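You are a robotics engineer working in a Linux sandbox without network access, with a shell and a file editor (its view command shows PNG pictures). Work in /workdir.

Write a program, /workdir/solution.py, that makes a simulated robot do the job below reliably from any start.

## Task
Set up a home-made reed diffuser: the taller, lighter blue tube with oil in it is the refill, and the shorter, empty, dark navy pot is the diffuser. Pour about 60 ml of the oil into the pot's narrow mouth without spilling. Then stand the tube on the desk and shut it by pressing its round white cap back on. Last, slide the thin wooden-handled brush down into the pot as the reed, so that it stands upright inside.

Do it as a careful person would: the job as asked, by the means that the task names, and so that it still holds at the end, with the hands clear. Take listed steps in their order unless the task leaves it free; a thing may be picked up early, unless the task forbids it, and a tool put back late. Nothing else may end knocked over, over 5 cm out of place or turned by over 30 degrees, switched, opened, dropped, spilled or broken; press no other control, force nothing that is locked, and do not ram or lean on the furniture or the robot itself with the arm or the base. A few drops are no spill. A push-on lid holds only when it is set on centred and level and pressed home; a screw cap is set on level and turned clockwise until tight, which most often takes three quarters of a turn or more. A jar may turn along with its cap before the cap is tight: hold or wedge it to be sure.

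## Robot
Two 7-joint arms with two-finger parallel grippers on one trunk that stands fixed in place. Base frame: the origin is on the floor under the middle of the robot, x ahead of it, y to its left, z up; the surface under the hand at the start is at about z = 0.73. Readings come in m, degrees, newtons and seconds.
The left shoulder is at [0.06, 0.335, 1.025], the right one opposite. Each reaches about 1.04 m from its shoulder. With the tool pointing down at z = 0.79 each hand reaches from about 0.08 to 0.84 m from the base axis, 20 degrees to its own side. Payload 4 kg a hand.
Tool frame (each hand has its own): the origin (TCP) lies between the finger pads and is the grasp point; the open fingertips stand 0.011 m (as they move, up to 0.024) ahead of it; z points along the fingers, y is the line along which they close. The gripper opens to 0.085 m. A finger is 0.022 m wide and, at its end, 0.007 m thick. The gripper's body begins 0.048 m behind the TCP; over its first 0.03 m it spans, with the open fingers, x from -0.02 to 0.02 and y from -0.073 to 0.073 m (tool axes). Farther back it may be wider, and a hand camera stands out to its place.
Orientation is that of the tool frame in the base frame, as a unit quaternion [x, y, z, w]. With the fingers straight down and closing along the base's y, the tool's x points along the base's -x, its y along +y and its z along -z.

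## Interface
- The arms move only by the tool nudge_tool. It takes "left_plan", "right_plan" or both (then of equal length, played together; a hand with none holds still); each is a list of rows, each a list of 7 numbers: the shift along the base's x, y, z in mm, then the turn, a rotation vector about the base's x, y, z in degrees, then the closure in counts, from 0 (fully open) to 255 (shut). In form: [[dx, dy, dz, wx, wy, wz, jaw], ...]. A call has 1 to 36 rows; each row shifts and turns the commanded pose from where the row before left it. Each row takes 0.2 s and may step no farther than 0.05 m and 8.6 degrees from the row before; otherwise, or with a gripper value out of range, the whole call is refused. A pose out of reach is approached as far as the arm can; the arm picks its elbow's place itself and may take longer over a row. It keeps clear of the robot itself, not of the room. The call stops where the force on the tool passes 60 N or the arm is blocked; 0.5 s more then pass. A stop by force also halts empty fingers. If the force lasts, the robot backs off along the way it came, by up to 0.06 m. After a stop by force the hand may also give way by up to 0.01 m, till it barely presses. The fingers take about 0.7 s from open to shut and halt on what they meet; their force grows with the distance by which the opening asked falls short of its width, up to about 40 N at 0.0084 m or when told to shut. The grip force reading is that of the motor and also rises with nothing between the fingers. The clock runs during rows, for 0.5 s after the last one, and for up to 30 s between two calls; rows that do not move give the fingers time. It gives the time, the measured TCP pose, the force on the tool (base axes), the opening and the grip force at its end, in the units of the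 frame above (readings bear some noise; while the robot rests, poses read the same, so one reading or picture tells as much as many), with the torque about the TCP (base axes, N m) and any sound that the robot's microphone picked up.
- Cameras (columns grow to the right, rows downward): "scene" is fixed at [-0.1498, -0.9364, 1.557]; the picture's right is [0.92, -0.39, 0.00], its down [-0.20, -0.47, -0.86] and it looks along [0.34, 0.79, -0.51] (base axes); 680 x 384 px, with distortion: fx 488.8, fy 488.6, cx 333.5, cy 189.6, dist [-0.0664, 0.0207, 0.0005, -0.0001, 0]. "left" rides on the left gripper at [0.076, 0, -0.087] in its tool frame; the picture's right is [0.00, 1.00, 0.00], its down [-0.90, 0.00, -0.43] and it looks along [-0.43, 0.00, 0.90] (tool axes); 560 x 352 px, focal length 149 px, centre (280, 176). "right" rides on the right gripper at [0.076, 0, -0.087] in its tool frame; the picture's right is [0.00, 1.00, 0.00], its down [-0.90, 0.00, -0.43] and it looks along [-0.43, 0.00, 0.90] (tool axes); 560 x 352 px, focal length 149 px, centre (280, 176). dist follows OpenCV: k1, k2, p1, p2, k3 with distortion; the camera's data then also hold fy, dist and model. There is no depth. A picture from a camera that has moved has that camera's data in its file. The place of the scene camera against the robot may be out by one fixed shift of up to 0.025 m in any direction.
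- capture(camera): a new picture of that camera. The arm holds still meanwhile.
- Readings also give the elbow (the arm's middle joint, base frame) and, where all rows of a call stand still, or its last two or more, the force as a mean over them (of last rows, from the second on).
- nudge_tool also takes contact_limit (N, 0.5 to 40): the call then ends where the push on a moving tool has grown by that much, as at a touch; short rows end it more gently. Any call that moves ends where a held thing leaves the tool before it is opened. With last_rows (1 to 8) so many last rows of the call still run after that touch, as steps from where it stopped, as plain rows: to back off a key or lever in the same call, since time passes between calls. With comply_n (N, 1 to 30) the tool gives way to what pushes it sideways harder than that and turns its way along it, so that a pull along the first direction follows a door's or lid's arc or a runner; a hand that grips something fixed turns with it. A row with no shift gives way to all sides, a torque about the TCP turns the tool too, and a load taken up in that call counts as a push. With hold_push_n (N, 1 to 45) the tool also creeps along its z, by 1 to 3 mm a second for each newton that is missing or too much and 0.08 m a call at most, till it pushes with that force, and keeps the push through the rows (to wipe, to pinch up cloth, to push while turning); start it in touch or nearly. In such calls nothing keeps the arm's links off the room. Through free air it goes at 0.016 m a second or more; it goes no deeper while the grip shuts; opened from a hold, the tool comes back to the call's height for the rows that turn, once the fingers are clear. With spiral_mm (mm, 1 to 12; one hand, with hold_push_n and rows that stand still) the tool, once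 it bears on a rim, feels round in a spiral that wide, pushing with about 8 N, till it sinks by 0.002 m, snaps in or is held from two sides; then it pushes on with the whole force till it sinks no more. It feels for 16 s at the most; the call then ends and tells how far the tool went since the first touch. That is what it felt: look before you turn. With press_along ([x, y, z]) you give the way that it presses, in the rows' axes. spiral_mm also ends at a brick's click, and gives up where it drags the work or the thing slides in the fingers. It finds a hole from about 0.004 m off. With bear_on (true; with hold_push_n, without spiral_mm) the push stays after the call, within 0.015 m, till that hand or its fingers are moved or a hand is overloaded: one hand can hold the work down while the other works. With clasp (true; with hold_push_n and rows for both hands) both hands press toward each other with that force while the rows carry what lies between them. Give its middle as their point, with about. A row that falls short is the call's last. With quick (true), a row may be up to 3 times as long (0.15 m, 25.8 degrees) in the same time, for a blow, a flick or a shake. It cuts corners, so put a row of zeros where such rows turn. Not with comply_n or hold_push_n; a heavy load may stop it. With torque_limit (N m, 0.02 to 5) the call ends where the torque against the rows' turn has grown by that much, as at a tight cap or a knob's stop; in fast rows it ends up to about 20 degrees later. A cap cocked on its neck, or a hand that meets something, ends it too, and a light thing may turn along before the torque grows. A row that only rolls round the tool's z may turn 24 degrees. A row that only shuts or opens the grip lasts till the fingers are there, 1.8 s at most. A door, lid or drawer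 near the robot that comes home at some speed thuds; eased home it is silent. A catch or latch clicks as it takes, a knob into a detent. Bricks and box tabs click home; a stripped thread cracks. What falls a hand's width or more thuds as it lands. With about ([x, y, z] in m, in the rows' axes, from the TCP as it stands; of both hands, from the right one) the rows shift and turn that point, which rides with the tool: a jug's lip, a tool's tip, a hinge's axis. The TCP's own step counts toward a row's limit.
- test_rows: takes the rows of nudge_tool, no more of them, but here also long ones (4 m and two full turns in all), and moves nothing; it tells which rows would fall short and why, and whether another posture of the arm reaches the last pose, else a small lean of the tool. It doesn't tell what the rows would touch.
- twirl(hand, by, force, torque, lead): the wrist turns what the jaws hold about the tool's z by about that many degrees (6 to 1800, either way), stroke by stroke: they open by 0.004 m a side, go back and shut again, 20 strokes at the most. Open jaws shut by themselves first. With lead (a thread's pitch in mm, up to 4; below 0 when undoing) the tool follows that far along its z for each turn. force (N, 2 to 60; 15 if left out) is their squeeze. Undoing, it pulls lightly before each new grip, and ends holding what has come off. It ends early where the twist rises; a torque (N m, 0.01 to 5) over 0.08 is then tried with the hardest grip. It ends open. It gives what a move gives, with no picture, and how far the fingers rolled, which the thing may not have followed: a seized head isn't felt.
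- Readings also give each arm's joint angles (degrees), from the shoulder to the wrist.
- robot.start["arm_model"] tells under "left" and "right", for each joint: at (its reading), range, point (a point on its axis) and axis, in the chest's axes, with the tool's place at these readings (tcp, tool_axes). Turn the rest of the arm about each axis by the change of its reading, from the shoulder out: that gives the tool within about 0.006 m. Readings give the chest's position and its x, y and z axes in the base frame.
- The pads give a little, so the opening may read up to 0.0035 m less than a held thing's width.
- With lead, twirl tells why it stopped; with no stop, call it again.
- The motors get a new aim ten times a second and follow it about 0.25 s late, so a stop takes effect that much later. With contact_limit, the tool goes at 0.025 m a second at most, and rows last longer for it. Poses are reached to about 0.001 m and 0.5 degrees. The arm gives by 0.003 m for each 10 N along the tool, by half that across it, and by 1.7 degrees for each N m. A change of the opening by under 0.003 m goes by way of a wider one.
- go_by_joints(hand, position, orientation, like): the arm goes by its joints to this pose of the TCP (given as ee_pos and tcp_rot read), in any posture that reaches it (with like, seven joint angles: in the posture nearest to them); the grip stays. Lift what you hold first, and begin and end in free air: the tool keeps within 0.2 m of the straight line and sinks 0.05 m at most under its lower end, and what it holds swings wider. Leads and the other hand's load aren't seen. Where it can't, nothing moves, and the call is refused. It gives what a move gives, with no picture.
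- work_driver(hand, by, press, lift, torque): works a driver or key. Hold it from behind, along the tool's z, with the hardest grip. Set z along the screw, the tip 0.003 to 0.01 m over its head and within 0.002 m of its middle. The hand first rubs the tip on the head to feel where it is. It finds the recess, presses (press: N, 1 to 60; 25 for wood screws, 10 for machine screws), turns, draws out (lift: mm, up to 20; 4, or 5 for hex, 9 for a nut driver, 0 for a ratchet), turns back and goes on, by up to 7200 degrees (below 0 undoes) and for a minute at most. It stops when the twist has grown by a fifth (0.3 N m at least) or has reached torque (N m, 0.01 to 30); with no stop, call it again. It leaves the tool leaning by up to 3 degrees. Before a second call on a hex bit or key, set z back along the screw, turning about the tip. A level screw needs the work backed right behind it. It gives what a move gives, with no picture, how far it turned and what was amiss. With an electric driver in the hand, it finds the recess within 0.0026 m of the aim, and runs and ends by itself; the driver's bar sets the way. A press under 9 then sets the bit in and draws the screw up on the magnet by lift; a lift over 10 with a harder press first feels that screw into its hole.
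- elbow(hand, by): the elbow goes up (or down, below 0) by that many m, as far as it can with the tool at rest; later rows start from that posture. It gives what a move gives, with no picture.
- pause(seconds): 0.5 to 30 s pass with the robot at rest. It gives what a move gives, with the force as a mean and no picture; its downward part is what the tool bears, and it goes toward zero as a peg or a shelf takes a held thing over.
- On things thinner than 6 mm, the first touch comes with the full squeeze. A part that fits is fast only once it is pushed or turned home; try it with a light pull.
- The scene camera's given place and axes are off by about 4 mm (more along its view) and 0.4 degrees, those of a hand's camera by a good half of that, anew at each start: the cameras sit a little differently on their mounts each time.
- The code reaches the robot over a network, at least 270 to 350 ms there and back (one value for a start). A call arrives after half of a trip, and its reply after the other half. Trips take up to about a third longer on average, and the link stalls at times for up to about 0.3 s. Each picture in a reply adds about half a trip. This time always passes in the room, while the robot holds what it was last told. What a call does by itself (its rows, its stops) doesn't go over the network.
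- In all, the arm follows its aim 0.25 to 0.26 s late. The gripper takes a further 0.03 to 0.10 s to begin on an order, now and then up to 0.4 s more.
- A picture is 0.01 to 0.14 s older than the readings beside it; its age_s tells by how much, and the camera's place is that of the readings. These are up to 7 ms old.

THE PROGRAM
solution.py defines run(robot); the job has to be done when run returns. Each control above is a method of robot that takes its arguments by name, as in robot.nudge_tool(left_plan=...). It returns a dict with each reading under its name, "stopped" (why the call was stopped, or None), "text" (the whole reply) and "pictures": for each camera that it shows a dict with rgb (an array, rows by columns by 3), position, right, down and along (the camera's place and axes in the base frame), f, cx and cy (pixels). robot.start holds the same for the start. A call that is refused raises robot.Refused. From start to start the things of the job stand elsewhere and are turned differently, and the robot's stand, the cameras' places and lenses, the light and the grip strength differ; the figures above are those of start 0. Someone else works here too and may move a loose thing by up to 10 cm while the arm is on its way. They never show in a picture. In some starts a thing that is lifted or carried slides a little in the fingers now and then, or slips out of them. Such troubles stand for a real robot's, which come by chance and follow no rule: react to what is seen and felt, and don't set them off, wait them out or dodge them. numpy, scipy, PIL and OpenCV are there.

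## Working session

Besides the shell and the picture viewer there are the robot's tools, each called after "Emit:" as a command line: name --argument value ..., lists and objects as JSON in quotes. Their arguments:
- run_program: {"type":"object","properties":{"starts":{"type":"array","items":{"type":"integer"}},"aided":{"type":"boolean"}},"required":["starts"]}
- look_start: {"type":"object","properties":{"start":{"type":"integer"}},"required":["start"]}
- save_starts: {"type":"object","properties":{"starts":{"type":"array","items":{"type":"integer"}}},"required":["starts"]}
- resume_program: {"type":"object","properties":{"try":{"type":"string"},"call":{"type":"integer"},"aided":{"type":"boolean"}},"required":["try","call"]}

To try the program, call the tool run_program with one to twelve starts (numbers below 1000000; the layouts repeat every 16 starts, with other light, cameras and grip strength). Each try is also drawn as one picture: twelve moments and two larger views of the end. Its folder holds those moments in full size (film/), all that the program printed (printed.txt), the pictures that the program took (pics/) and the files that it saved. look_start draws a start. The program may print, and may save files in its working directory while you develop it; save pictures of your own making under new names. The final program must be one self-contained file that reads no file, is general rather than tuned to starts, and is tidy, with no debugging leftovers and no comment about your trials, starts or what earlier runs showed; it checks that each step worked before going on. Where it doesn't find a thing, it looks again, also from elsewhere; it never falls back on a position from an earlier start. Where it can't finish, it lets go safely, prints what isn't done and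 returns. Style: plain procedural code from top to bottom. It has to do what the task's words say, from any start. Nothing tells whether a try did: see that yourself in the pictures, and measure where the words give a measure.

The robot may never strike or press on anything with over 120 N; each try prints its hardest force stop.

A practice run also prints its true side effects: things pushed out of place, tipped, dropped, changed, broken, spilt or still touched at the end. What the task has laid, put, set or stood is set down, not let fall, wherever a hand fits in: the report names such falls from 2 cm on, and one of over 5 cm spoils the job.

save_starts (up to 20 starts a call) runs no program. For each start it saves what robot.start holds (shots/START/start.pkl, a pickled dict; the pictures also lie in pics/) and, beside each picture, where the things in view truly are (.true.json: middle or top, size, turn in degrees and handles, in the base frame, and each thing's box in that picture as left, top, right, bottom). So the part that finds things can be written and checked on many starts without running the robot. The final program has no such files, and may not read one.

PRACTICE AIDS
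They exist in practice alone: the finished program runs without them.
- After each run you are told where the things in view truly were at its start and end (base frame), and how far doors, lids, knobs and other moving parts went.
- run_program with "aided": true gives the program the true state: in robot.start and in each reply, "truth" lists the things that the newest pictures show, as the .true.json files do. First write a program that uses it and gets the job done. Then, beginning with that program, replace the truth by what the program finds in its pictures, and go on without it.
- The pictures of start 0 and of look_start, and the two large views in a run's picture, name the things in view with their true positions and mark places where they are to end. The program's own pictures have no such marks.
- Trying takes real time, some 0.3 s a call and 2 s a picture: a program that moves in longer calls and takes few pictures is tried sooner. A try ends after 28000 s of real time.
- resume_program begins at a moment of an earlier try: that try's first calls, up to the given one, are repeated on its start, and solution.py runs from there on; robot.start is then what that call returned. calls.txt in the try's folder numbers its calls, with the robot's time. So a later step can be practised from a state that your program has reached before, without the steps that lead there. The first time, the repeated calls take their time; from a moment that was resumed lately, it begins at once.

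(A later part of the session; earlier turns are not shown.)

```bash
cd /workdir && cat dev/p3.py | head -c 29000
```

```text
# ---------------------------------------------------------------- taking hold and letting go

def approach(grasp):
    """The poses that lead to a grasp: high up, above all things, just short of it, and the grasp."""
    short = shifted(grasp, -0.055 * tool_axes(grasp)[:, 2])
    return [at_height(short, HIGH), at_height(short, CLEAR), short, grasp]


def take(job, name, point):
    """Shuts the fingers on a thing whose outline has its origin at point, and notes how it lies in them."""
    set_jaw(job, 0)
    here = pose_now(job)
    offset = (point - here[:3]) @ tool_now(job)
    job.load = SimpleNamespace(name=name, rests=[(point, here[3])], first=(offset, here[4]), offset=offset,
                               pitch=here[4])


def holding(job):
    least, most = WIDTHS[job.load.name]
    return least < reading(job, "grip_width") < most


def load_axes(job):
    """The held thing's own ahead, left and up, in the tool frame."""
    return tool_axes(np.array([0, 0, 0, 0, job.load.pitch])).T


def load_place(job):
    return reading(job, "ee_pos") + tool_now(job) @ job.load.offset


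def measure_load(job, pic):
    """Measures how the held thing lies in the fingers now, as it may slide. Tells whether it was made out.

    The load's offset is where its outline is in the tool frame; its pitch is that of the tool at which it
    is level as it was on the desk.
    """
    load, origin, axes = job.load, load_place(job), pic.tool @ load_axes(job)
    if load.name == "brush":
        values, support = fit_ferrule(pic, origin, axes)
    else:
        fits = []
        for drop in (0, 0.034) if load.name == "tube" else (0,):
            values, support = fit_outline(pic, outline_of(load.name), origin - drop * axes[:, 2], axes,
                                          (0.012, 0.005, 0.018, 8), CONTRAST[load.name])
            fits.append((values - [0, 0, drop, 0], support))
        values, support = max(fits, key=lambda fit: fit[1])
    if support > 0.6:
        load.offset = load.offset + load_axes(job) @ values[:3]
        load.pitch -= values[3]
    return support > 0.6


def check_load(job):
    """Makes sure that the thing is still held well. Returns the picture."""
    load = job.load
    if not holding(job):
        raise Trouble(f"the {load.name} is not in the fingers")
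    pic = look(job)
    if not measure_load(job, pic) or np.any(
            np.greater([np.linalg.norm(load.offset - load.first[0]), abs(load.pitch - load.first[1])], PLAY[load.name])):
        raise Trouble(f"the {load.name} has slipped in the fingers")
    return pic


def put_down(job):
    """Sets the held thing down gently, at the first of its resting places where it gets down to the desk.

    A tube that has slid down to the desk is stood right there.
    """
    load = job.load
    low = load.rests[0][0][2] + 0.004
    if load.name == "tube" and load_place(job)[2] < low:
        load.rests.insert(0, (load_place(job), pose_now(job)[3]))
    for place, heading in load.rests:
        here, rest = pose_now(job), pose_for(place, heading, load.pitch, load.offset)
        over = shifted(rest, (LIFT[load.name] if np.linalg.norm((place - load_place(job))[:2]) > 0.01 else 0.006) * UP)
        over[2] = max(over[2], here[2] + 0.004)
        move(job, at_height(here, over[2] - DESK), speed=0.06)
        move(job, over, speed=0.08)
        touched = over[2] > rest[2] + 0.015 and feel(job, shifted(rest, 0.012 * UP), 0.025)
        if touched or feel(job, shifted(rest, -0.015 * UP), 0.008):
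            measure_load(job, look(job))
            if load_place(job)[2] < low:
                return
    raise Trouble(f"the {load.name} did not get down to the desk")


def let_go(job):
    name, job.load = job.load.name, None
    set_jaw(job, OPENING[name])


def withdraw(job):
    """Draws the empty hand back and up."""
    if pose_now(job)[2] < DESK + CLEAR - 0.01:
        move(job, approach(pose_now(job))[2], speed=0.05)
    move(job, at_height(pose_now(job), HIGH))
    set_jaw(job, OPEN)


# ---------------------------------------------------------------- pouring

def tilt_for(kept):
    """The tilt at which the tube can keep just so many ml."""
    tilts, bore = np.arange(0, 90, 0.1), BORE["tube"]
    across = span(bore, bore / 100)
    depths = HEIGHT["tube"] - FLOOR - np.outer(np.tan(np.radians(tilts)), bore - across)
    volumes = np.maximum(depths, 0) @ (2 * np.sqrt(np.abs(bore ** 2 - across ** 2))) * bore / 100 * 1e6
    return np.interp(-kept, -volumes, tilts)


def pouring_pose(mouth, heading, tilt, load, back=0.004):
    """The pose that holds the tilted tube with its lip low over the pot, so far back from the mouth's middle."""
    angle, ahead = np.radians(tilt), level(heading)
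    height = max(0.009 + 0.022 / max(np.tan(angle), 0.7), CARRY + HEIGHT["tube"] * np.cos(angle) - HEIGHT["pot"])
    rim = mouth + height * UP - back * ahead - RADIUS["tube"] * (np.cos(angle) * ahead - np.sin(angle) * UP)
    return pose_for(rim, heading, load.pitch + tilt, load.offset)


def carrying_pose(place, heading, load):
    return pose_for(above(place, CARRY + HEIGHT["tube"]), heading, load.pitch, load.offset)


def beside(pot, heading):
    """Where the tube is tilted and righted."""
    return above(pot, 0) - 0.1 * level(heading)


def tube_grasp(place, heading):
    return pose_for(above(place, HEIGHT["tube"] - TUBE_GRIP), heading, TUBE_PITCH)


def place_for_tube(job):
    """A bare spot near the tube's own that leaves the hand room at the other things."""
    tube = above(job.places["tube"], 0)
    spots = tube + np.vstack([np.zeros(3), 0.02 * spokes(16), 0.038 * spokes(16)])
    costs = np.linalg.norm(spots - tube, axis=1) ** 2 * np.where(bare_share(job, spots) < 1, 1000, 0.05)
    for name in job.places.keys() - {"tube"}:
        place = job.places[name]
        busy = above(place, 0) + (0.12 * level(place[2]) if name == "brush" else 0)
        costs += np.maximum(0.115 - np.linalg.norm(spots - busy, axis=1), 0) ** 2
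    return spots[costs.argmin()]


def ways_to_pour(job, spot):
    """The ways to take the tube from the side, pour from it and stand it on the spot."""
    pot, axis = job.places["pot"], tool_axes(np.array([0, 0, 0, 0, TUBE_PITCH]))[2]
    load = SimpleNamespace(offset=TUBE_GRIP * axis, pitch=TUBE_PITCH)
    loaded = np.vstack([hand_balls(0.05), [(*((TUBE_GRIP - depth) * axis), RADIUS["tube"])
                                           for depth in np.linspace(0, HEIGHT["tube"] - 0.02, 5)]])
    for heading in span(135, 15):
        reach, leave = approach(tube_grasp(job.places["tube"], heading)), approach(tube_grasp(spot, heading))
        cost = sum(crowding(job, path, hand_balls(OPEN), {"tube"}) for path in (reach, leave))
        for toward in heading + span(90, 22.5):
            carry = [carrying_pose(place, turn, load) for place, turn
                     in ((job.places["tube"], heading), (beside(pot, toward), toward), (spot, heading))]
            tip = [carry[1], *(pouring_pose(above(pot, HEIGHT["pot"]), toward, tilt, load) for tilt in (38, 78))]
            yield SimpleNamespace(
                path=[reach[0], *reach[2:], *tip, *carry[1:], leave[-1]], heading=heading, toward=toward,
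                cost=cost + crowding(job, carry, loaded, {"tube"}) + crowding(job, tip, loaded, {"tube", "pot"})
                + 4 * (1 - bare_share(job, np.linspace(spot, beside(pot, toward), 5)).mean()))


def carry_tube(job, place, heading):
    """Carries the tube upright in short legs; after each, sees that it is still held and the pot has stayed."""
    start, end = np.r_[load_place(job)[:2], pose_now(job)[3]], np.r_[place[:2], heading]
    end[2] = start[2] + (heading - start[2] + 180) % 360 - 180
    for station in np.linspace(start, end, int(np.linalg.norm((end - start)[:2]) / 0.08) + 2)[1:]:
        creep(job, carrying_pose(station, station[2], job.load))
        pic = check_load(job)
        mouth = project(pic, above(job.places["pot"], HEIGHT["pot"] - 0.01) + 0.6 * RADIUS["pot"] * spokes(12))
        lip = project(pic, load_place(job) + RADIUS["tube"] * level_axes(pic)[:, 0])
        in_view = np.all((mouth > 0) & (mouth < [2 * pic.centre[0], lip[1]]))
        if in_view and pixels(pic.dark, mouth).mean() < 0.4:
            raise Trouble("the pot is not where it was")


def oil_in_tube(job, pic):
    return measure_oil(pic, "tube", load_place(job), pic.tool @ load_axes(job))


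def tilt_now(job):
    return pose_now(job)[4] - job.load.pitch


def tilt_tube(job, mouth, heading, tilt, seconds, **lip):
    """Tilts the tube about its lip, which stays over the pot."""
    tilts = np.linspace(tilt_now(job), tilt, 6)
    move(job, *(pouring_pose(mouth, heading, tilt, job.load, **lip) for tilt in tilts[1:]),
         speed=0.025, turning=max(np.ptp(tilts) / seconds, 0.8))


def tip_out(job, heading):
    """Tilts the tube by stages until it can hold only what it is to keep, and rights it again.

    Returns how many ml have gone over by now, by the levels in the pot and in the tube.
    """
    mouth, dry = above(job.places["pot"], HEIGHT["pot"]), tilt_for(job.oil) - 8
    try:
        move(job, pouring_pose(mouth, heading, dry - 8, job.load, back=0.052), speed=0.04, turning=10)
        mouth = measure_top(check_load(job), "pot", mouth)
        move(job, pouring_pose(mouth, heading, dry, job.load), speed=0.03, turning=8)
        check_load(job)
        for share in (1 / 3, 2 / 3, 0.95, 1):
            tilt_tube(job, mouth, heading, tilt_for(job.oil + share * (job.keep - job.oil)), 5)
            mouth = measure_top(check_load(job), "pot", mouth)
        order(job, "pause", seconds=3)
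        tilt_tube(job, mouth, heading, dry + 12, 2.5, back=0.016)
        order(job, "pause", seconds=2)
        pic = look(job)
    finally:
        if tilt_now(job) > dry + 2:
            tilt_tube(job, mouth, heading, dry, 2, back=0.012)
        move(job, carrying_pose(beside(mouth, heading), heading, job.load), speed=0.04, turning=12)
    in_pot = measure_oil(pic, "pot", measure_top(pic, "pot", mouth), level_axes(pic))
    in_tube = oil_in_tube(job, check_load(job))
    if in_pot is None and in_tube is None:
        raise Trouble("the oil could not be made out")
    return max(in_pot or 0, job.oil - (in_tube or job.oil))


def pour_oil(job):
    survey(job, "tube", "pot")
    if job.oil is None:
        job.spot = place_for_tube(job)
    way = set_out(job, list(ways_to_pour(job, job.spot)))
    move(job, at_height(way.path[0], CLEAR))
    look_again(job, "tube")
    rim = above(job.places["tube"], HEIGHT["tube"])
    for stage in (2, 3):
        creep(job, approach(tube_grasp(rim, way.heading))[stage])
        rim = measure_top(look(job), "tube", rim)
    take(job, "tube", rim)
    pic = check_load(job)
    job.load.rests.insert(0, (np.r_[job.spot[:2], load_place(job)[2]], way.heading))
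    if job.oil is None:
        job.oil = oil_in_tube(job, pic)
        if job.oil is None:
            raise Trouble("the oil could not be made out")
        job.keep = job.oil - DOSE - CLING
    move(job, shifted(pose_now(job), CARRY * UP), speed=0.04)
    check_load(job)
    for _ in range(3):
        if job.poured < DOSE - 4:
            carry_tube(job, beside(job.places["pot"], way.toward), way.toward)
            job.poured = tip_out(job, way.toward)
            job.keep = max(job.keep - (DOSE - job.poured), job.oil - DOSE - 12)
    if job.poured < DOSE - 8:
        raise Trouble("too little oil has come out")
    carry_tube(job, job.spot, way.heading)
    put_down(job)
    let_go(job)


# ---------------------------------------------------------------- capping

def cap_grasp(cap, heading, pitch):
    return pose_for(above(cap, 0.012), heading, pitch, (0, 0, 0.013))


def camera_over(place, heading, height=CLEAR):
    """The pose, fingers down, from which the camera looks straight down on a place."""
    return pose_for(above(place, height), heading, 90, (0.076, 0, 0))


def ways_to_cap(job):
    """The ways to take the cap from above and set it on the tube."""
    tube = job.places["tube"]
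    for heading, pitch in grid(np.arange(-180, 180, 15), [90, 75, 60]):
        reach = approach(cap_grasp(job.places["cap"], heading, pitch))
        press = approach(shifted(cap_grasp(tube, heading, pitch), (HEIGHT["tube"] - CAP_SEAT) * UP))
        yield SimpleNamespace(
            path=[*reach, reach[1], camera_over(tube, heading), *press[2:]], heading=heading, pitch=pitch,
            cost=crowding(job, reach, hand_balls(OPENING["cap"]), {"cap"}) + (90 - pitch) / 10
            + crowding(job, press, hand_balls(OPENING["cap"]), {"cap", "tube"}))


def seat_cap(job, rim, heading):
    """Lowers the cap, centred and level, until it sinks over the rim; if it lands on the rim, tries next to it."""
    load = job.load
    for shift in [np.zeros(3), np.zeros(3), *(0.0018 * spokes(6))]:
        move(job, pose_for(rim + shift + (HEIGHT["cap"] + 0.014) * UP, heading, load.pitch, load.offset), speed=0.05)
        check_load(job)
        on_rim = pose_for(rim + shift + HEIGHT["cap"] * UP, heading, load.pitch, load.offset)
        for height, gain in ((0.009, 1), (0.006, 1 / 2), (0.003, 1 / 3)):
            move(job, shifted(pose_now(job), shortfall(job, on_rim) * [gain, gain, 1] + height * UP), speed=0.02)
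        below = shifted(pose_now(job), (shortfall(job, on_rim)[2] - CAP_SEAT - 0.006) * UP)
        if (feel(job, below, 0.004) and shortfall(job, on_rim)[2] > CAP_SEAT / 2) or "snap" in job.heard:
            return
        move(job, shifted(pose_now(job), 0.012 * UP), speed=0.02)
    raise Trouble("the cap does not go onto the tube")


def press_cap(job, rim, heading):
    """Presses on the middle of the seated cap with the shut fingertips."""
    top = pose_for(rim + (HEIGHT["cap"] - CAP_SEAT) * UP, heading, 90, (0, 0, 0.024))
    move(job, shifted(pose_now(job), 0.025 * UP), shifted(top, 0.014 * UP), speed=0.04)
    set_jaw(job, 0)
    if not feel(job, shifted(top, -0.01 * UP), 0.006):
        raise Trouble("the cap is not on the tube")
    order(job, "nudge_tool", **{f"{job.hand}_plan": [[0] * 6 + [job.jaw[job.hand]]] * 12}, hold_push_n=30)
    move(job, shifted(top, 0.025 * UP), speed=0.03)


def tug_cap(job, cap, grasp):
    """Takes the cap again and lifts it a little: it is fast if the tube's weight hangs on it."""
    set_jaw(job, OPENING["cap"])
    creep(job, shifted(grasp, 0.025 * UP), grasp)
    set_jaw(job, 0)
    job.load = cap
    move(job, shifted(grasp, 0.005 * UP), speed=0.01)
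    order(job, "pause", seconds=3)
    if reading(job, "mean force")[2] > -0.7:
        raise Trouble("the cap does not hold")
    feel(job, shifted(grasp, -0.005 * UP), 0.006)
    let_go(job)


def cap_tube(job):
    survey(job, "cap", "tube")
    way = set_out(job, list(ways_to_cap(job)))
    set_jaw(job, OPENING["cap"])
    move(job, way.path[1])
    look_again(job, "cap")
    creep(job, approach(cap_grasp(job.places["cap"], way.heading, way.pitch))[2])
    top = measure_top(look_again(job, "cap"), "cap", above(job.places["cap"], HEIGHT["cap"]))
    grasp = cap_grasp(top, way.heading, way.pitch)
    creep(job, grasp)
    take(job, "cap", top)
    move(job, shifted(grasp, 0.03 * UP), speed=0.04)
    check_load(job)
    move(job, *approach(grasp)[2:0:-1])
    move(job, camera_over(job.places["tube"], way.heading))
    rim = measure_top(check_load(job), "tube", above(job.places["tube"], HEIGHT["tube"]))
    job.heard = ""
    seat_cap(job, rim, way.heading)
    cap, grasp = job.load, pose_now(job)
    let_go(job)
    press_cap(job, rim, way.heading)
    if "snap" not in job.heard:
        tug_cap(job, cap, grasp)
    job.loose = ["pot", "brush"]
    del job.places["cap"]


# ---------------------------------------------------------------- the reed

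def brush_grasp(brush, pitch, station=BRUSH_GRIP, turn=0):
    """A grasp so far from the brush's middle; unless it is turned round, with the camera over the bristles."""
    return pose_for(above(brush, BRUSH_AXIS) + station * level(brush[2]), brush[2] + turn, pitch, (0, 0, 0.021))


def reed_pose(tip, heading, lean, load):
    """The pose that holds the brush with the tip of its handle at a point, leaning toward the hand."""
    axis = np.cos(np.radians(lean)) * UP - np.sin(np.radians(lean)) * level(heading)
    return pose_for(tip + BRUSH_HALF * axis, heading, load.pitch - 90 - lean, load.offset)


def ways_to_reed(job):
    """The ways to take the brush from above, turn it upright and lower it into the pot."""
    brush, pot = job.places["brush"], job.places["pot"]
    for pitch in (85, 90, 95, 100, 105, 110):
        reach = approach(brush_grasp(brush, pitch))
        load = SimpleNamespace(offset=(above(brush, BRUSH_AXIS) - reach[-1][:3]) @ tool_axes(reach[-1]), pitch=pitch)
        cost = crowding(job, reach, hand_balls(OPENING["brush"]), {"brush"}) + abs(pitch - 100) / 15
        for heading in span(135, 15):
            leave = approach(reed_pose(above(pot, FLOOR), heading, REED_LEAN, load))
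            lower = [at_height(leave[-1], TURNING), leave[-1], leave[2], leave[0]]
            beneath = np.linspace(above(brush, 0), above(pot, 0) - 0.15 * level(heading), 6)
            yield SimpleNamespace(
                path=[*reach, reach[1], camera_over(pot, heading), *lower], heading=heading, grip=(pitch,),
                cost=cost + crowding(job, lower, hand_balls(OPEN), {"brush", "pot"})
                + 3 * (1 - bare_share(job, beneath[1:]).mean()))


def ways_to_free(job):
    """The ways to take the brush anywhere along its length and lay it back where it lay at first."""
    for grip in grid([45, 60, 75, 90, 105], span(0.075, 0.025), [0, 180]):
        reach, leave = (approach(brush_grasp(place, *grip)) for place in (job.places["brush"], job.brush_home))
        cost = sum(crowding(job, path, hand_balls(OPENING["brush"]), {"brush"}) for path in (reach, leave))
        yield SimpleNamespace(path=[*reach, reach[0], *leave], grip=grip,
                              cost=cost + abs(grip[0] - 90) / 20 + 30 * abs(grip[1]))


def take_brush(job, way):
    """Feels for the desk with a finger on either side of the brush, and takes it."""
    set_jaw(job, OPENING["brush"])
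    move(job, way.path[1])
    look_again(job, "brush")
    creep(job, approach(brush_grasp(job.places["brush"], *way.grip))[2])
    look_again(job, "brush")
    grasp = brush_grasp(job.places["brush"], *way.grip)
    creep(job, shifted(grasp, 0.012 * UP))
    if not feel(job, shifted(grasp, -0.01 * UP), speed=0.006):
        raise Trouble("the fingers did not meet the desk beside the brush")
    grasp[2] = pose_now(job)[2] + 0.002
    move(job, grasp, speed=0.01)
    take(job, "brush", above(job.places["brush"], BRUSH_AXIS))


def free_brush(job):
    """Lays a brush that has fallen too near other things back where there is room to take it properly."""
    way = set_out(job, list(ways_to_free(job)))
    take_brush(job, way)
    job.load.rests = [(above(job.brush_home, BRUSH_AXIS), way.path[-1][3])]
    get_clear(job)


def check_handle(job):
    """Makes sure that the brush is held well and does not droop, which would shorten its handle in the picture."""
    pic = check_load(job)
    droop = np.radians(max(5, 101 - job.load.pitch)) * (BRUSH_HALF + BRUSH_GRIP)
    tips = grid([-BRUSH_HALF], span(0.012, 0.002), [-droop])
    if sample(pic, pic.wood, load_place(job) + tips @ (pic.tool @ load_axes(job)).T).max() < 0.5:
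        raise Trouble("the brush droops in the fingers")


def check_reed(pic, mouth, heading):
    """Makes sure that the handle shows in the pot's mouth and is hidden by its near wall."""
    opening = mouth + np.vstack([0.006 * spokes(6), 0.014 * spokes(12)])
    wall = mouth - RADIUS["pot"] * level(heading) - np.linspace(0.01, 0.03, 5)[:, None] * UP
    if sample(pic, pic.wood, opening).mean() < 0.1 or sample(pic, pic.blue, wall).mean() < 0.4:
        raise Trouble("the brush does not stand in the pot")


def lower_reed(job, mouth, heading):
    """Turns the brush upright, slides it into the pot, and stands it on the floor, leaning toward the rim."""
    load, entry = job.load, mouth + 0.02 * UP
    move(job, at_height(pose_now(job), TURNING - 0.05), at_height(reed_pose(entry, heading, 0, load), TURNING))
    check_load(job)
    creep(job, reed_pose(entry, heading, 0, load))
    check_handle(job)
    foot = above(mouth, FLOOR) - 0.008 * level(heading)
    creep(job, reed_pose(above(mouth, FLOOR + 0.025), heading, 0, load),
          reed_pose(foot + 0.012 * UP, heading, REED_LEAN, load))
    if not feel(job, reed_pose(foot - 0.012 * UP, heading, REED_LEAN, load), 0.006, 1):
        raise Trouble("the brush did not meet the pot's floor")
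    check_reed(check_load(job), mouth, heading)


def stand_reed(job):
    survey(job, "brush", "pot")
    if job.brush_home is None:
        job.brush_home = job.places["brush"]
    elif min(way.cost for way in ways_to_reed(job)) > 15:
        free_brush(job)
        survey(job, "brush", "pot")
    way = set_out(job, list(ways_to_reed(job)))
    take_brush(job, way)
    grasp = pose_now(job)
    move(job, shifted(grasp, 0.03 * UP), speed=0.04)
    check_handle(job)
    move(job, *approach(grasp)[2:0:-1])
    move(job, camera_over(job.places["pot"], way.heading))
    mouth = measure_top(check_load(job), "pot", above(job.places["pot"], HEIGHT["pot"]))
    lower_reed(job, mouth, way.heading)
    let_go(job)
    move(job, approach(pose_now(job))[2], speed=0.05)
    set_jaw(job, OPEN)
    check_reed(look(job), mouth, way.heading)


# ---------------------------------------------------------------- the job

def attempt(job, action, title):
    """Carries out the action and tells whether it worked."""
    try:
        action(job)
    except Trouble as trouble:
        print(f"While {title}, {trouble}.")
        return False
    return True


def get_clear(job):
    """Sets down what is still held, lets go and withdraws, as far as each of these works."""
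    if job.load and holding(job):
        measure_load(job, look(job))
        attempt(job, put_down, "getting clear")
    if job.load:
        attempt(job, let_go, "getting clear")
    attempt(job, withdraw, "getting clear")


def run(robot):
    job = SimpleNamespace(robot=robot, now=robot.start, arms=robot.start["arm_model"], hand="right", heard="",
                          jaw={"left": 0, "right": 0}, loose=["tube", "pot", "cap", "brush"], places={},
                          views=[], clutter=None, load=None, spot=None, oil=None, keep=None, poured=0,
                          brush_home=None)
    steps = [(pour_oil, "pouring the oil and standing the tube on the desk"), (cap_tube, "capping the tube"),
             (stand_reed, "standing the brush in the pot")]
    for index, (step, title) in enumerate(steps):
        for _ in range(ATTEMPTS):
            done = attempt(job, step, title)
            get_clear(job)
            if done:
                break
        else:
            print("Not done:", "; ".join(title for _, title in steps[index:]))
            return
```

```bash
cd /workdir && cat dev/shim.py dev/build.sh dev/lg.sh dev/ed.py
```

```text
# ======== development logging only
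import pickle as _pk, time as _tm
np.set_printoptions(precision=1, suppress=True, linewidth=200)
_L = dict(n=0, T={}, calls=0, fits=[], log=open('log.txt', 'w'))
_print = print
def _log(*a): _print(*a, file=_L['log'], flush=True)
def print(*a):
    _log('!!!!', *a); _print(*a); _L.setdefault('said', []).append(a)
    if _L['said'].count(a) >= 3 and 'sli' not in a[0] and 'left the tool' not in a[0]: raise SystemError('same trouble thrice')
class _Robot:
    def __init__(s, r): s.r = r; s.start = r.start; s.Refused = r.Refused
    def __getattr__(s, k):
        def call(**a):
            r = getattr(s.r, k)(**a); _L['calls'] += 1
            if k == 'capture':
                _L['raw'] = r['pictures']; _L['T'] = {t['name']: t for t in r.get('truth') or [] if 'centre' in t}
            elif k == 'test_rows': _log('   test_rows', r['text'][:300])
            else:
                j = _L['job']; old = j.now; j.now = r; p = pose_now(j); h = j.hand; j.now = old
                _log('  c%d t%.0f %s %s' % (_L['calls'], r['time_s'], k[:5], h[0]), np.r_[p[:3]*1000, p[3:]], 'w%.1f' % (r[h+'_grip_width']*1000), 'F', r.get(h+'_mean force', r[h+'_wrist_force']),
                     'q', [round(v) for v in r[h+'_joint angles']], r.get('heard') or '', ('STOP ' + r['stopped'][:90]) if r['stopped'] else '')
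            return r
        return call
def _wrap(name, after):
    f = globals()[name]
    def g(*a, **k):
        if a and hasattr(a[0], 'robot'): _L['job'] = a[0]
        t = _tm.process_time(); r = f(*a, **k); after(r, _tm.process_time() - t, *a); return r
    globals()[name] = g
_N = {'tube': 'ball tube', 'pot': 'brush pot', 'cap': 'ball tube cap', 'brush': 'dusting brush'}
def _true(n):
    t = _L['T'].get(_N[n]); return '' if not t else 'TRUE %s tilt %s' % (t['centre'], t.get('tilt'))
def _look(r, t, job):
    _L['n'] += 1; r.n = _L['n']
    _pk.dump(dict(pictures=_L['raw'], truth=list(_L['T'].values()), now={k: v for k, v in job.now.items() if k != 'pictures'}, hand=job.hand), open('s%d.pkl' % r.n, 'wb'))
    _log('  pic', r.n)
    for n in ('pot', 'tube'):
        if _L['T'].get(_N[n], {}).get('tilt', 0) > 0 and not (job.load and job.load.name == n): _log('  TILTED', n, _true(n))
def _fit(r, t, pic, outline, origin, axes, leeway, *a):
    _L['fits'].append((pic.n, outline, origin, axes, leeway, r)); _pk.dump(_L['fits'], open('fits.pkl', 'wb'))
    _log('     fit%d pic%d' % (len(_L['fits']) - 1, pic.n), r[0]*[1000, 1000, 1000, 1], 'sup %.2f cpu %.1f' % (r[1], t))
_wrap('order', lambda *a: None); _wrap('look', _look); _wrap('fit_outline', _fit)
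_wrap('search', lambda r, t, pics, n, *a: _log('     search', n, r[0][:2]*1000, r[0][2:], '%.2f' % r[1], _true(n)))
_wrap('measure_top', lambda r, t, pic, n, *a: _log('     top', n, r*1000, _true(n)))
_wrap('measure_oil', lambda r, t, pic, n, *a: _log('     OIL', n, r))
_wrap('measure_load', lambda ok, t, j, r: _log('     load' if ok else '     NOFIT', j.load.name, j.load.offset*1000, 'pitch %.1f slid %.1f tilt %.1f' % (j.load.pitch, np.linalg.norm(j.load.offset - j.load.first[0])*1000, pose_now(j)[4] - j.load.pitch), 'at', (r.tcp + r.tool @ j.load.offset)*1000, _true(j.load.name)))
_wrap('fit_ferrule', lambda r, t, *a: _log('     ferrule %.1f sup %.2f' % (r[0][0]*1000, r[1])))
_wrap('ranked', lambda r, t, *a: [_log('  WAY %.2f (room %.2f)' % (c, w.cost), h, q, {k: np.round(v, 3).tolist() for k, v in vars(w).items() if k not in ('path', 'cost')}, 'cpu %.1f' % t) for c, h, q, w in r[:2]])
_run = run
def run(robot): _run(_Robot(robot))
#!/bin/sh
# build.sh [dev]
cd /workdir; cat dev/p1.py dev/p2.py dev/p3.py > dev/sol.py; cp dev/sol.py solution.py
[ "$1" = dev ] && cat dev/shim.py >> solution.py
python -c "import ast;ast.parse(open('solution.py').read())"; wc -l solution.py
#!/bin/sh
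# lg.sh run [from-pattern] [n]
grep -A${3:-2000} -m1 -- "${2:-.}" /workdir/runs/$1/log.txt | grep -v " pic [0-9]*$" | sed 's/ q \[[^]]*\]//; s/ cpu [0-9.]*//; s/  */ /g; s/stopped in //; s/(.* hand): the force.*//' | cut -c1-150
def rep(s,a,b):
    assert s.count(a)==1,(s.count(a),a); return s.replace(a,b)
def between(s,a,b,new):
    i=s.index(a);j=s.index(b,i);return s[:i]+new+s[j:]
```

Emit:
run_program --starts '[12,9,1,4,13,7,10,14]' --aided true

```text
start 12: the program ran to its end; ended at 328 s after 134 calls; force stops 0; side effects: none; picture: runs/019_start12/film.png
truly, at the start (base frame, m): ball tube middle [0.495, -0.145, 0.797], turned -85.0 degrees; brush pot middle [0.364, -0.116, 0.785], turned -39.0 degrees; dusting brush middle [0.4, -0.272, 0.734], turned -180.0 degrees; brush pot top [0.364, -0.116, 0.736], turned -39.0 degrees; plastic tub middle [0.817, -0.038, 0.956], turned -180.0 degrees; sponge middle [0.545, 0.08, 0.746]; wooden riser middle [0.817, -0.038, 0.809], turned -180.0 degrees; table tennis ball middle [0.598, -0.12, 0.754], turned -112.0 degrees; mug middle [0.57, 0.25, 0.777], turned -140.0 degrees; table tennis ball middle [0.65, -0.115, 0.754], turned 151.0 degrees; table tennis ball middle [0.57, -0.165, 0.754], turned -15.0 degrees; table tennis ball middle [0.64, -0.175, 0.754], turned 82.0 degrees; ball tray middle [0.61, -0.18, 0.746], turned -180.0 degrees; table tennis ball middle [0.585, -0.23, 0.754], turned 179.0 degrees
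truly, at the end (base frame, m): ball tube middle [0.497, -0.136, 0.797], turned -84.0 degrees; brush pot middle [0.364, -0.116, 0.785], turned -39.0 degrees; dusting brush middle [0.376, -0.127, 0.832], turned -175.0 degrees; brush pot top [0.364, -0.116, 0.736], turned -39.0 degrees; ball tube cap middle [0.497, -0.136, 0.868], turned -180.0 degrees; table tennis ball middle [0.585, -0.23, 0.754], turned 179.0 degrees; table tennis ball middle [0.57, -0.165, 0.754], turned -15.0 degrees; table tennis ball middle [0.598, -0.12, 0.754], turned -112.0 degrees; usb stick middle [0.586, -0.375, 0.734], turned -110.0 degrees; cracked ball middle [0.646, -0.247, 0.751], turned -83.0 degrees; ball tray middle [0.61, -0.18, 0.746], turned -180.0 degrees; table tennis ball middle [0.64, -0.175, 0.754], turned 82.0 degrees; table tennis ball middle [0.65, -0.115, 0.754], turned 151.0 degrees
While getting clear, the arm fell short of its aim.

start 9: the program ran to its end; ended at 324 s after 130 calls; force stops 0; side effects: none; picture: runs/019_start9/film.png
truly, at the start (base frame, m): ball tube middle [0.456, -0.059, 0.797], turned -24.0 degrees; brush pot middle [0.567, -0.033, 0.785], turned -17.0 degrees; dusting brush middle [0.45, -0.272, 0.734], turned -180.0 degrees; brush pot top [0.567, -0.033, 0.736], turned -17.0 degrees; sponge middle [0.595, 0.08, 0.746]; ball tube cap middle [0.4, -0.2, 0.741], turned 180.0 degrees; plastic tub middle [0.867, -0.038, 0.956], turned 180.0 degrees; mug middle [0.62, 0.25, 0.777], turned -140.0 degrees; table tennis ball middle [0.648, -0.12, 0.754], turned -112.0 degrees; table tennis ball middle [0.635, -0.23, 0.754], turned 179.0 degrees; usb stick middle [0.636, -0.375, 0.734], turned -110.0 degrees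; table tennis ball middle [0.7, -0.115, 0.754], turned 151.0 degrees; table tennis ball middle [0.62, -0.165, 0.754], turned -15.0 degrees; wooden riser middle [0.867, -0.038, 0.809], turned 180.0 degrees; table tennis ball middle [0.69, -0.175, 0.754], turned 82.0 degrees; cracked ball middle [0.696, -0.247, 0.751], turned -83.0 degrees
truly, at the end (base frame, m): ball tube middle [0.45, -0.038, 0.797], turned -24.0 degrees; brush pot middle [0.567, -0.033, 0.785], turned -17.0 degrees; dusting brush middle [0.565, -0.052, 0.833], turned 165.0 degrees; brush pot top [0.567, -0.033, 0.736], turned -17.0 degrees; ball tube cap middle [0.45, -0.038, 0.869], turned -178.0 degrees; table tennis ball middle [0.62, -0.165, 0.754], turned -15.0 degrees; table tennis ball middle [0.635, -0.23, 0.754], turned 179.0 degrees; table tennis ball middle [0.648, -0.12, 0.754], turned -112.0 degrees; table tennis ball middle [0.69, -0.175, 0.754], turned 82.0 degrees; plastic tub middle [0.867, -0.038, 0.956], turned 180.0 degrees; ball tray middle [0.66, -0.18, 0.746], turned 180.0 degrees; cracked ball middle [0.696, -0.247, 0.751], turned -83.0 degrees; table tennis ball middle [0.7, -0.115, 0.754], turned 151.0 degrees; usb stick middle [0.636, -0.375, 0.734], turned -110.0 degrees; wooden riser middle [0.867, -0.038, 0.809], turned 180.0 degrees; sponge middle [0.595, 0.08, 0.746]

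start 1: the program ran to its end; ended at 373 s after 155 calls; force stops 0; side effects: none; picture: runs/019_start1/film.png
truly, at the start (base frame, m): ball tube middle [0.483, -0.156, 0.797], turned -108.0 degrees; brush pot middle [0.312, 0.259, 0.785], turned 65.0 degrees; dusting brush middle [0.4, -0.272, 0.734], turned -180.0 degrees; brush pot top [0.312, 0.259, 0.736], turned 65.0 degrees; sponge middle [0.545, 0.08, 0.746]; mug middle [0.57, 0.25, 0.777], turned -140.0 degrees; ball tube cap middle [0.35, -0.2, 0.741], turned 180.0 degrees; table tennis ball middle [0.57, -0.165, 0.754], turned -15.0 degrees; table tennis ball middle [0.585, -0.23, 0.754], turned 179.0 degrees; plastic tub middle [0.817, -0.038, 0.956], turned -180.0 degrees; table tennis ball middle [0.598, -0.12, 0.754], turned -112.0 degrees; ball tray middle [0.61, -0.18, 0.746], turned -180.0 degrees; table tennis ball middle [0.64, -0.175, 0.754], turned 82.0 degrees; cracked ball middle [0.646, -0.247, 0.751], turned -83.0 degrees; table tennis ball middle [0.65, -0.115, 0.754], turned 151.0 degrees; usb stick middle [0.586, -0.375, 0.734], turned -110.0 degrees
truly, at the end (base frame, m): ball tube middle [0.489, -0.133, 0.797], turned -110.0 degrees; brush pot middle [0.312, 0.259, 0.785], turned 65.0 degrees; dusting brush middle [0.322, 0.243, 0.833], turned -134.0 degrees; brush pot top [0.312, 0.259, 0.736], turned 65.0 degrees; ball tube cap middle [0.489, -0.133, 0.868], turned -179.0 degrees; mug middle [0.57, 0.25, 0.777], turned -140.0 degrees; sponge middle [0.545, 0.08, 0.746]

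start 4: the program ran to its end; ended at 515 s after 196 calls; force stops 0; side effects: none; picture: runs/019_start4/film.png
truly, at the start (base frame, m): ball tube middle [0.454, -0.153, 0.797], turned 92.0 degrees; brush pot middle [0.322, 0.301, 0.785], turned 2.0 degrees; dusting brush middle [0.4, -0.272, 0.734], turned -180.0 degrees; brush pot top [0.322, 0.301, 0.736], turned 2.0 degrees; mug middle [0.57, 0.25, 0.777], turned -140.0 degrees; sponge middle [0.545, 0.08, 0.746]; ball tube cap middle [0.35, -0.2, 0.741], turned 180.0 degrees
truly, at the end (base frame, m): ball tube middle [0.495, -0.149, 0.797], turned 96.0 degrees; brush pot middle [0.322, 0.301, 0.785], turned 2.0 degrees; dusting brush middle [0.319, 0.281, 0.834], turned 167.0 degrees; brush pot top [0.322, 0.301, 0.736], turned 2.0 degrees; ball tube cap middle [0.495, -0.149, 0.868], turned 179.0 degrees; sponge middle [0.545, 0.08, 0.746]
truly, parts that move: top pedestal drawer slides from 0 (shut) to 455 (open) mm: 0 at the start, 0 to 0 on the way, 0 at the end
While getting clear, the arm fell short of its aim.
While standing the brush in the pot, a move was stopped in row 18 (right hand): the held thing left the tool; the commanded pose is now the measured one.

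start 13: the program crashed; ended at 752 s after 299 calls; force stops 0; side effects: none; picture: runs/019_start13/film.png
truly, at the start (base frame, m): ball tube middle [0.394, 0.042, 0.797], turned -61.0 degrees; brush pot middle [0.41, 0.336, 0.785], turned -92.0 degrees; dusting brush middle [0.4, -0.172, 0.734], turned -180.0 degrees; brush pot top [0.41, 0.336, 0.736], turned -92.0 degrees; mug middle [0.57, 0.35, 0.777], turned -140.0 degrees; ball tube cap middle [0.35, -0.1, 0.741], turned 180.0 degrees; sponge middle [0.545, 0.18, 0.746]
truly, at the end (base frame, m): ball tube middle [0.393, 0.058, 0.797], turned -23.0 degrees; brush pot middle [0.41, 0.336, 0.785], turned -92.0 degrees; dusting brush middle [0.399, -0.172, 0.734], turned 178.0 degrees; brush pot top [0.41, 0.336, 0.736], turned -92.0 degrees; cracked ball middle [0.646, -0.147, 0.751], turned -83.0 degrees; table tennis ball middle [0.585, -0.13, 0.754], turned 179.0 degrees; table tennis ball middle [0.64, -0.075, 0.754], turned 82.0 degrees; table tennis ball middle [0.57, -0.065, 0.754], turned -15.0 degrees; ball tray middle [0.61, -0.08, 0.746], turned 180.0 degrees; table tennis ball middle [0.65, -0.015, 0.754], turned 151.0 degrees; table tennis ball middle [0.598, -0.02, 0.754], turned -112.0 degrees; usb stick middle [0.586, -0.275, 0.734], turned -110.0 degrees; plastic tub middle [0.817, 0.062, 0.956], turned 180.0 degrees; wooden riser middle [0.817, 0.062, 0.809], turned 180.0 degrees; ball tube cap middle [0.363, -0.101, 0.741], turned 4.0 degrees; sponge middle [0.545, 0.18, 0.746]
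While pouring the oil and standing the tube on the desk, the tube has slipped in the fingers.
While pouring the oil and standing the tube on the desk, a move was stopped in row 10 (left hand): the force on the tool changed by as much as was asked; the commanded pose now lies on the row's line, as far along as the tool got.
While pouring the oil and standing the tube on the desk, the tube has slipped in the fingers.
While pouring the oil and standing the tube on the desk, the tube has slipped in the fingers.
While capping the tube, the cap has slipped in the fingers.
While capping the tube, the cap is not where it was.
While capping the tube, the cap is not where it was.
While capping the tube, the cap is not where it was.
Traceback (most recent call last):
  File "solution.py", line 1086, in attempt
    action(job)
    ~~~~~~^^^^^
  File "solution.py", line 942, in cap_tube
    look_again(job, "cap")
    ~~~~~~~~~~^^^^^^^^^^^^
  File "solution.py", line 475, in look_again
    raise Trouble(f"the {name} is not where it was")
<run_path>.Trouble: the cap is not where it was

During handling of the above exception, another exception occurred:

Traceback (most recent call last):
  File "solution.py", line 1170, in run
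    def run(robot): _run(_Robot(robot))
                    ~~~~^^^^^^^^^^^^^^^
  File "solution.py", line 1112, in run
    done = attempt(job, step, title)
  File "solution.py", line 1088, in attempt
    print(f"While {title}, {trouble}.")
    ~~~~~^^^^^^^^^^^^^^^^^^^^^^^^^^^^^^
  File "solution.py", line 1129, in print
    if _L['said'].count(a) >= 3 and 'sli' not in a[0] and 'left the tool' not in a[0]: raise SystemError('same trouble thrice')
                                                                                       ^^^^^^^^^^^^^^^^^^^^^^^^^^^^^^^^^^^^^^^^
SystemError: same trouble thrice

start 7: the program ran to its end; ended at 368 s after 151 calls; force stops 0; side effects: none; picture: runs/019_start7/film.png
truly, at the start (base frame, m): ball tube middle [0.447, -0.066, 0.797], turned -112.0 degrees; brush pot middle [0.481, 0.093, 0.785], turned -67.0 degrees; dusting brush middle [0.45, -0.222, 0.734], turned -180.0 degrees; brush pot top [0.481, 0.093, 0.736], turned -67.0 degrees; sponge middle [0.595, 0.13, 0.746]; ball tube cap middle [0.4, -0.15, 0.741], turned 180.0 degrees; table tennis ball middle [0.648, -0.07, 0.754], turned -112.0 degrees; mug middle [0.62, 0.3, 0.777], turned -140.0 degrees; table tennis ball middle [0.635, -0.18, 0.754], turned 179.0 degrees; table tennis ball middle [0.62, -0.115, 0.754], turned -15.0 degrees; table tennis ball middle [0.7, -0.065, 0.754], turned 151.0 degrees; plastic tub middle [0.867, 0.012, 0.956], turned 180.0 degrees
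truly, at the end (base frame, m): ball tube middle [0.451, -0.029, 0.797], turned -112.0 degrees; brush pot middle [0.481, 0.093, 0.785], turned -67.0 degrees; dusting brush middle [0.463, 0.099, 0.832], turned 64.0 degrees; brush pot top [0.481, 0.093, 0.736], turned -67.0 degrees; ball tube cap middle [0.451, -0.029, 0.868], turned -179.0 degrees; sponge middle [0.595, 0.13, 0.746]

start 10: the program crashed; ended at 567 s after 217 calls; force stops 0; side effects: dusting brush is still touched; picture: runs/019_start10/film.png
truly, at the start (base frame, m): ball tube middle [0.398, -0.071, 0.797], turned 34.0 degrees; brush pot middle [0.34, 0.163, 0.785], turned 102.0 degrees; dusting brush middle [0.4, -0.222, 0.734], turned -180.0 degrees; brush pot top [0.34, 0.163, 0.736], turned 102.0 degrees; ball tube cap middle [0.35, -0.15, 0.741], turned 180.0 degrees; table tennis ball middle [0.585, -0.18, 0.754], turned 179.0 degrees; table tennis ball middle [0.57, -0.115, 0.754], turned -15.0 degrees; table tennis ball middle [0.598, -0.07, 0.754], turned -112.0 degrees; sponge middle [0.545, 0.13, 0.746]; table tennis ball middle [0.64, -0.125, 0.754], turned 82.0 degrees; ball tray middle [0.61, -0.13, 0.746], turned 180.0 degrees; cracked ball middle [0.646, -0.197, 0.751], turned -83.0 degrees
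truly, at the end (base frame, m): ball tube middle [0.4, -0.034, 0.797], turned 35.0 degrees; brush pot middle [0.34, 0.163, 0.785], turned 102.0 degrees; dusting brush middle [0.224, 0.159, 0.895], turned -91.0 degrees; brush pot top [0.34, 0.163, 0.736], turned 102.0 degrees; ball tube cap middle [0.399, -0.034, 0.869], turned 180.0 degrees; sponge middle [0.545, 0.13, 0.746]; mug middle [0.57, 0.3, 0.777], turned -140.0 degrees; table tennis ball middle [0.598, -0.07, 0.754], turned -112.0 degrees; table tennis ball middle [0.57, -0.115, 0.754], turned -15.0 degrees
While standing the brush in the pot, the pot is not where it was.
While standing the brush in the pot, the pot is not where it was.
While standing the brush in the pot, the brush is not in the fingers.
While standing the brush in the pot, the pot is not where it was.
Traceback (most recent call last):
  File "solution.py", line 1086, in attempt
    action(job)
    ~~~~~~^^^^^
  File "solution.py", line 1073, in stand_reed
    mouth = measure_top(check_load(job), "pot", above(job.places["pot"], HEIGHT["pot"]))
  File "solution.py", line 1148, in g
    t = _tm.process_time(); r = f(*a, **k); after(r, _tm.process_time() - t, *a); return r
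                                ~^^^^^^^^^
  File "solution.py", line 241, in measure_top
    raise Trouble(f"the {name} is not where it was")
<run_path>.Trouble: the pot is not where it was

During handling of the above exception, another exception occurred:

Traceback (most recent call last):
  File "solution.py", line 1170, in run
    def run(robot): _run(_Robot(robot))
                    ~~~~^^^^^^^^^^^^^^^
  File "solution.py", line 1112, in run
    done = attempt(job, step, title)
  File "solution.py", line 1088, in attempt
    print(f"While {title}, {trouble}.")
    ~~~~~^^^^^^^^^^^^^^^^^^^^^^^^^^^^^^
  File "solution.py", line 1129, in print
    if _L['said'].count(a) >= 3 and 'sli' not in a[0] and 'left the tool' not in a[0]: raise SystemError('same trouble thrice')
                                                                                       ^^^^^^^^^^^^^^^^^^^^^^^^^^^^^^^^^^^^^^^^
SystemError: same trouble thrice

start 14: the program ran to its end; ended at 364 s after 149 calls; force stops 0; side effects: none; picture: runs/019_start14/film.png
truly, at the start (base frame, m): ball tube middle [0.489, -0.12, 0.797], turned -121.0 degrees; brush pot middle [0.347, 0.058, 0.785], turned -38.0 degrees; dusting brush middle [0.4, -0.222, 0.734], turned -180.0 degrees; brush pot top [0.347, 0.058, 0.736], turned -38.0 degrees; plastic tub middle [0.817, 0.012, 0.956], turned 180.0 degrees; sponge middle [0.545, 0.13, 0.746]; table tennis ball middle [0.598, -0.07, 0.754], turned -112.0 degrees; table tennis ball middle [0.65, -0.065, 0.754], turned 151.0 degrees; wooden riser middle [0.817, 0.012, 0.809], turned 180.0 degrees; table tennis ball middle [0.57, -0.115, 0.754], turned -15.0 degrees; table tennis ball middle [0.64, -0.125, 0.754], turned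 82.0 degrees; ball tray middle [0.61, -0.13, 0.746], turned 180.0 degrees; mug middle [0.57, 0.3, 0.777], turned -140.0 degrees; table tennis ball middle [0.585, -0.18, 0.754], turned 179.0 degrees; cracked ball middle [0.646, -0.197, 0.751], turned -83.0 degrees; ball tube cap middle [0.35, -0.15, 0.741], turned 180.0 degrees
truly, at the end (base frame, m): ball tube middle [0.488, -0.114, 0.797], turned -122.0 degrees; brush pot middle [0.347, 0.058, 0.785], turned -38.0 degrees; dusting brush middle [0.331, 0.047, 0.833], turned 130.0 degrees; brush pot top [0.347, 0.058, 0.736], turned -38.0 degrees; ball tube cap middle [0.488, -0.113, 0.869], turned 179.0 degrees
While getting clear, the arm fell short of its aim.
```

```bash
cd /workdir; for s in 12 9 1 4 13 7 10 14; do echo "== $s"; grep -E "OIL|TILTED|!!!!|NOFIT|snap" runs/019_start$s/log.txt | cut -c1-140 | sed 's/ q \[[^]]*\]//'; done
```

```text
== 12
     OIL tube 152.3857989846832
     OIL pot 61.64949297746044
     OIL tube 89.7205659004246
  c91 t232 nudge l [ 499.8 -136.3  902.9   14.8   89.8] w0.0 F [-2.69, 2.8, 24.64] snap 
!!!! While getting clear, the arm fell short of its aim.
== 9
     OIL tube 151.55151276714506
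     OIL pot 59.177105555352526
     OIL tube 85.63697176263209
  c86 t220 nudge r [448.3 -40.5 904.1   0.1  90. ] w0.1 F [-1.0, 0.0, 0.2] snap STOP stopped in row 14 (right
== 1
     OIL tube 152.00891307265266
     OIL pot 60.749293599121536
     OIL tube 95.29398141465953
  c107 t270 nudge l [ 490.8 -138.1  903.1   -0.2   89.7] w0.2 F [-3.02, 2.8, 24.66] snap 
== 4
     OIL tube 152.26367913746614
     OIL pot 55.48757625507472
     OIL tube 96.58051962500826
     OIL pot 59.78680300619601
     OIL tube 91.81689411017265
  c126 t344 nudge l [ 492.1 -152.4  903.1    0.2   89.4] w0.3 F [-3.6, 2.78, 24.85] snap 
!!!! While getting clear, the arm fell short of its aim.
!!!! While standing the brush in the pot, a move was stopped in row 18 (right hand): the held thing left the tool; the commanded pose is now
== 13
     OIL tube 152.17094116638674
!!!! While pouring the oil and standing the tube on the desk, the tube has slipped in the fingers.
!!!! While pouring the oil and standing the tube on the desk, a move was stopped in row 10 (left hand): the force on the tool changed by as 
!!!! While pouring the oil and standing the tube on the desk, the tube has slipped in the fingers.
!!!! While pouring the oil and standing the tube on the desk, the tube has slipped in the fingers.
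     OIL pot 50.2430877985387
     OIL tube 104.99923848475275
     OIL pot 68.88736299451662
     OIL tube 85.44366627591594
     NOFIT cap [-1.  -1.   3.7] pitch 89.6 slid 3.0 tilt 0.5 at [468.1  52.9 922.8] TRUE [0.468, 0.054, 0.913] tilt 17
!!!! While capping the tube, the cap has slipped in the fingers.
     NOFIT cap [-1.  -1.   3.7] pitch 89.6 slid 3.0 tilt 0.5 at [468.1  52.9 922.8] TRUE [0.468, 0.054, 0.913] tilt 17
     NOFIT cap [-1.  -1.   3.7] pitch 89.6 slid 3.0 tilt -0.2 at [ 348.4 -101.6  746.2] TRUE [0.355, -0.101, 0.767] tilt 138
!!!! While capping the tube, the cap is not where it was.
!!!! While capping the tube, the cap is not where it was.
!!!! While capping the tube, the cap is not where it was.
== 7
     OIL tube 152.16885688907277
     OIL pot 55.57993795779368
     OIL tube 96.70218625901542
     OIL pot 61.834963559858195
     OIL tube 90.24303741148572
  c108 t270 nudge r [451.8 -28.6 902.9  -0.1  89.7] w0.0 F [-3.74, -3.26, 26.13] snap 
== 10
     OIL tube 152.11361169017013
     OIL pot 62.733584173282956
     OIL tube 95.36360387610479
  c90 t233 nudge l [397.5 -36.8 904.2 180.   90. ] w0.0 F [-0.1, 1.1, -0.6] snap STOP stopped in row 14 (left
!!!! While standing the brush in the pot, the pot is not where it was.
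!!!! While standing the brush in the pot, the pot is not where it was.
!!!! While standing the brush in the pot, the brush is not in the fingers.
!!!! While standing the brush in the pot, the pot is not where it was.
== 14
     OIL tube 152.0478032990685
     OIL pot 52.30409059279294
     OIL tube 95.54023606523046
  c105 t258 nudge l [ 487.6 -113.1  904.1  180.    89.8] w0.1 F [-0.2, 0.8, 1.2] snap STOP stopped in row 14 
!!!! While getting clear, the arm fell short of its aim.
```

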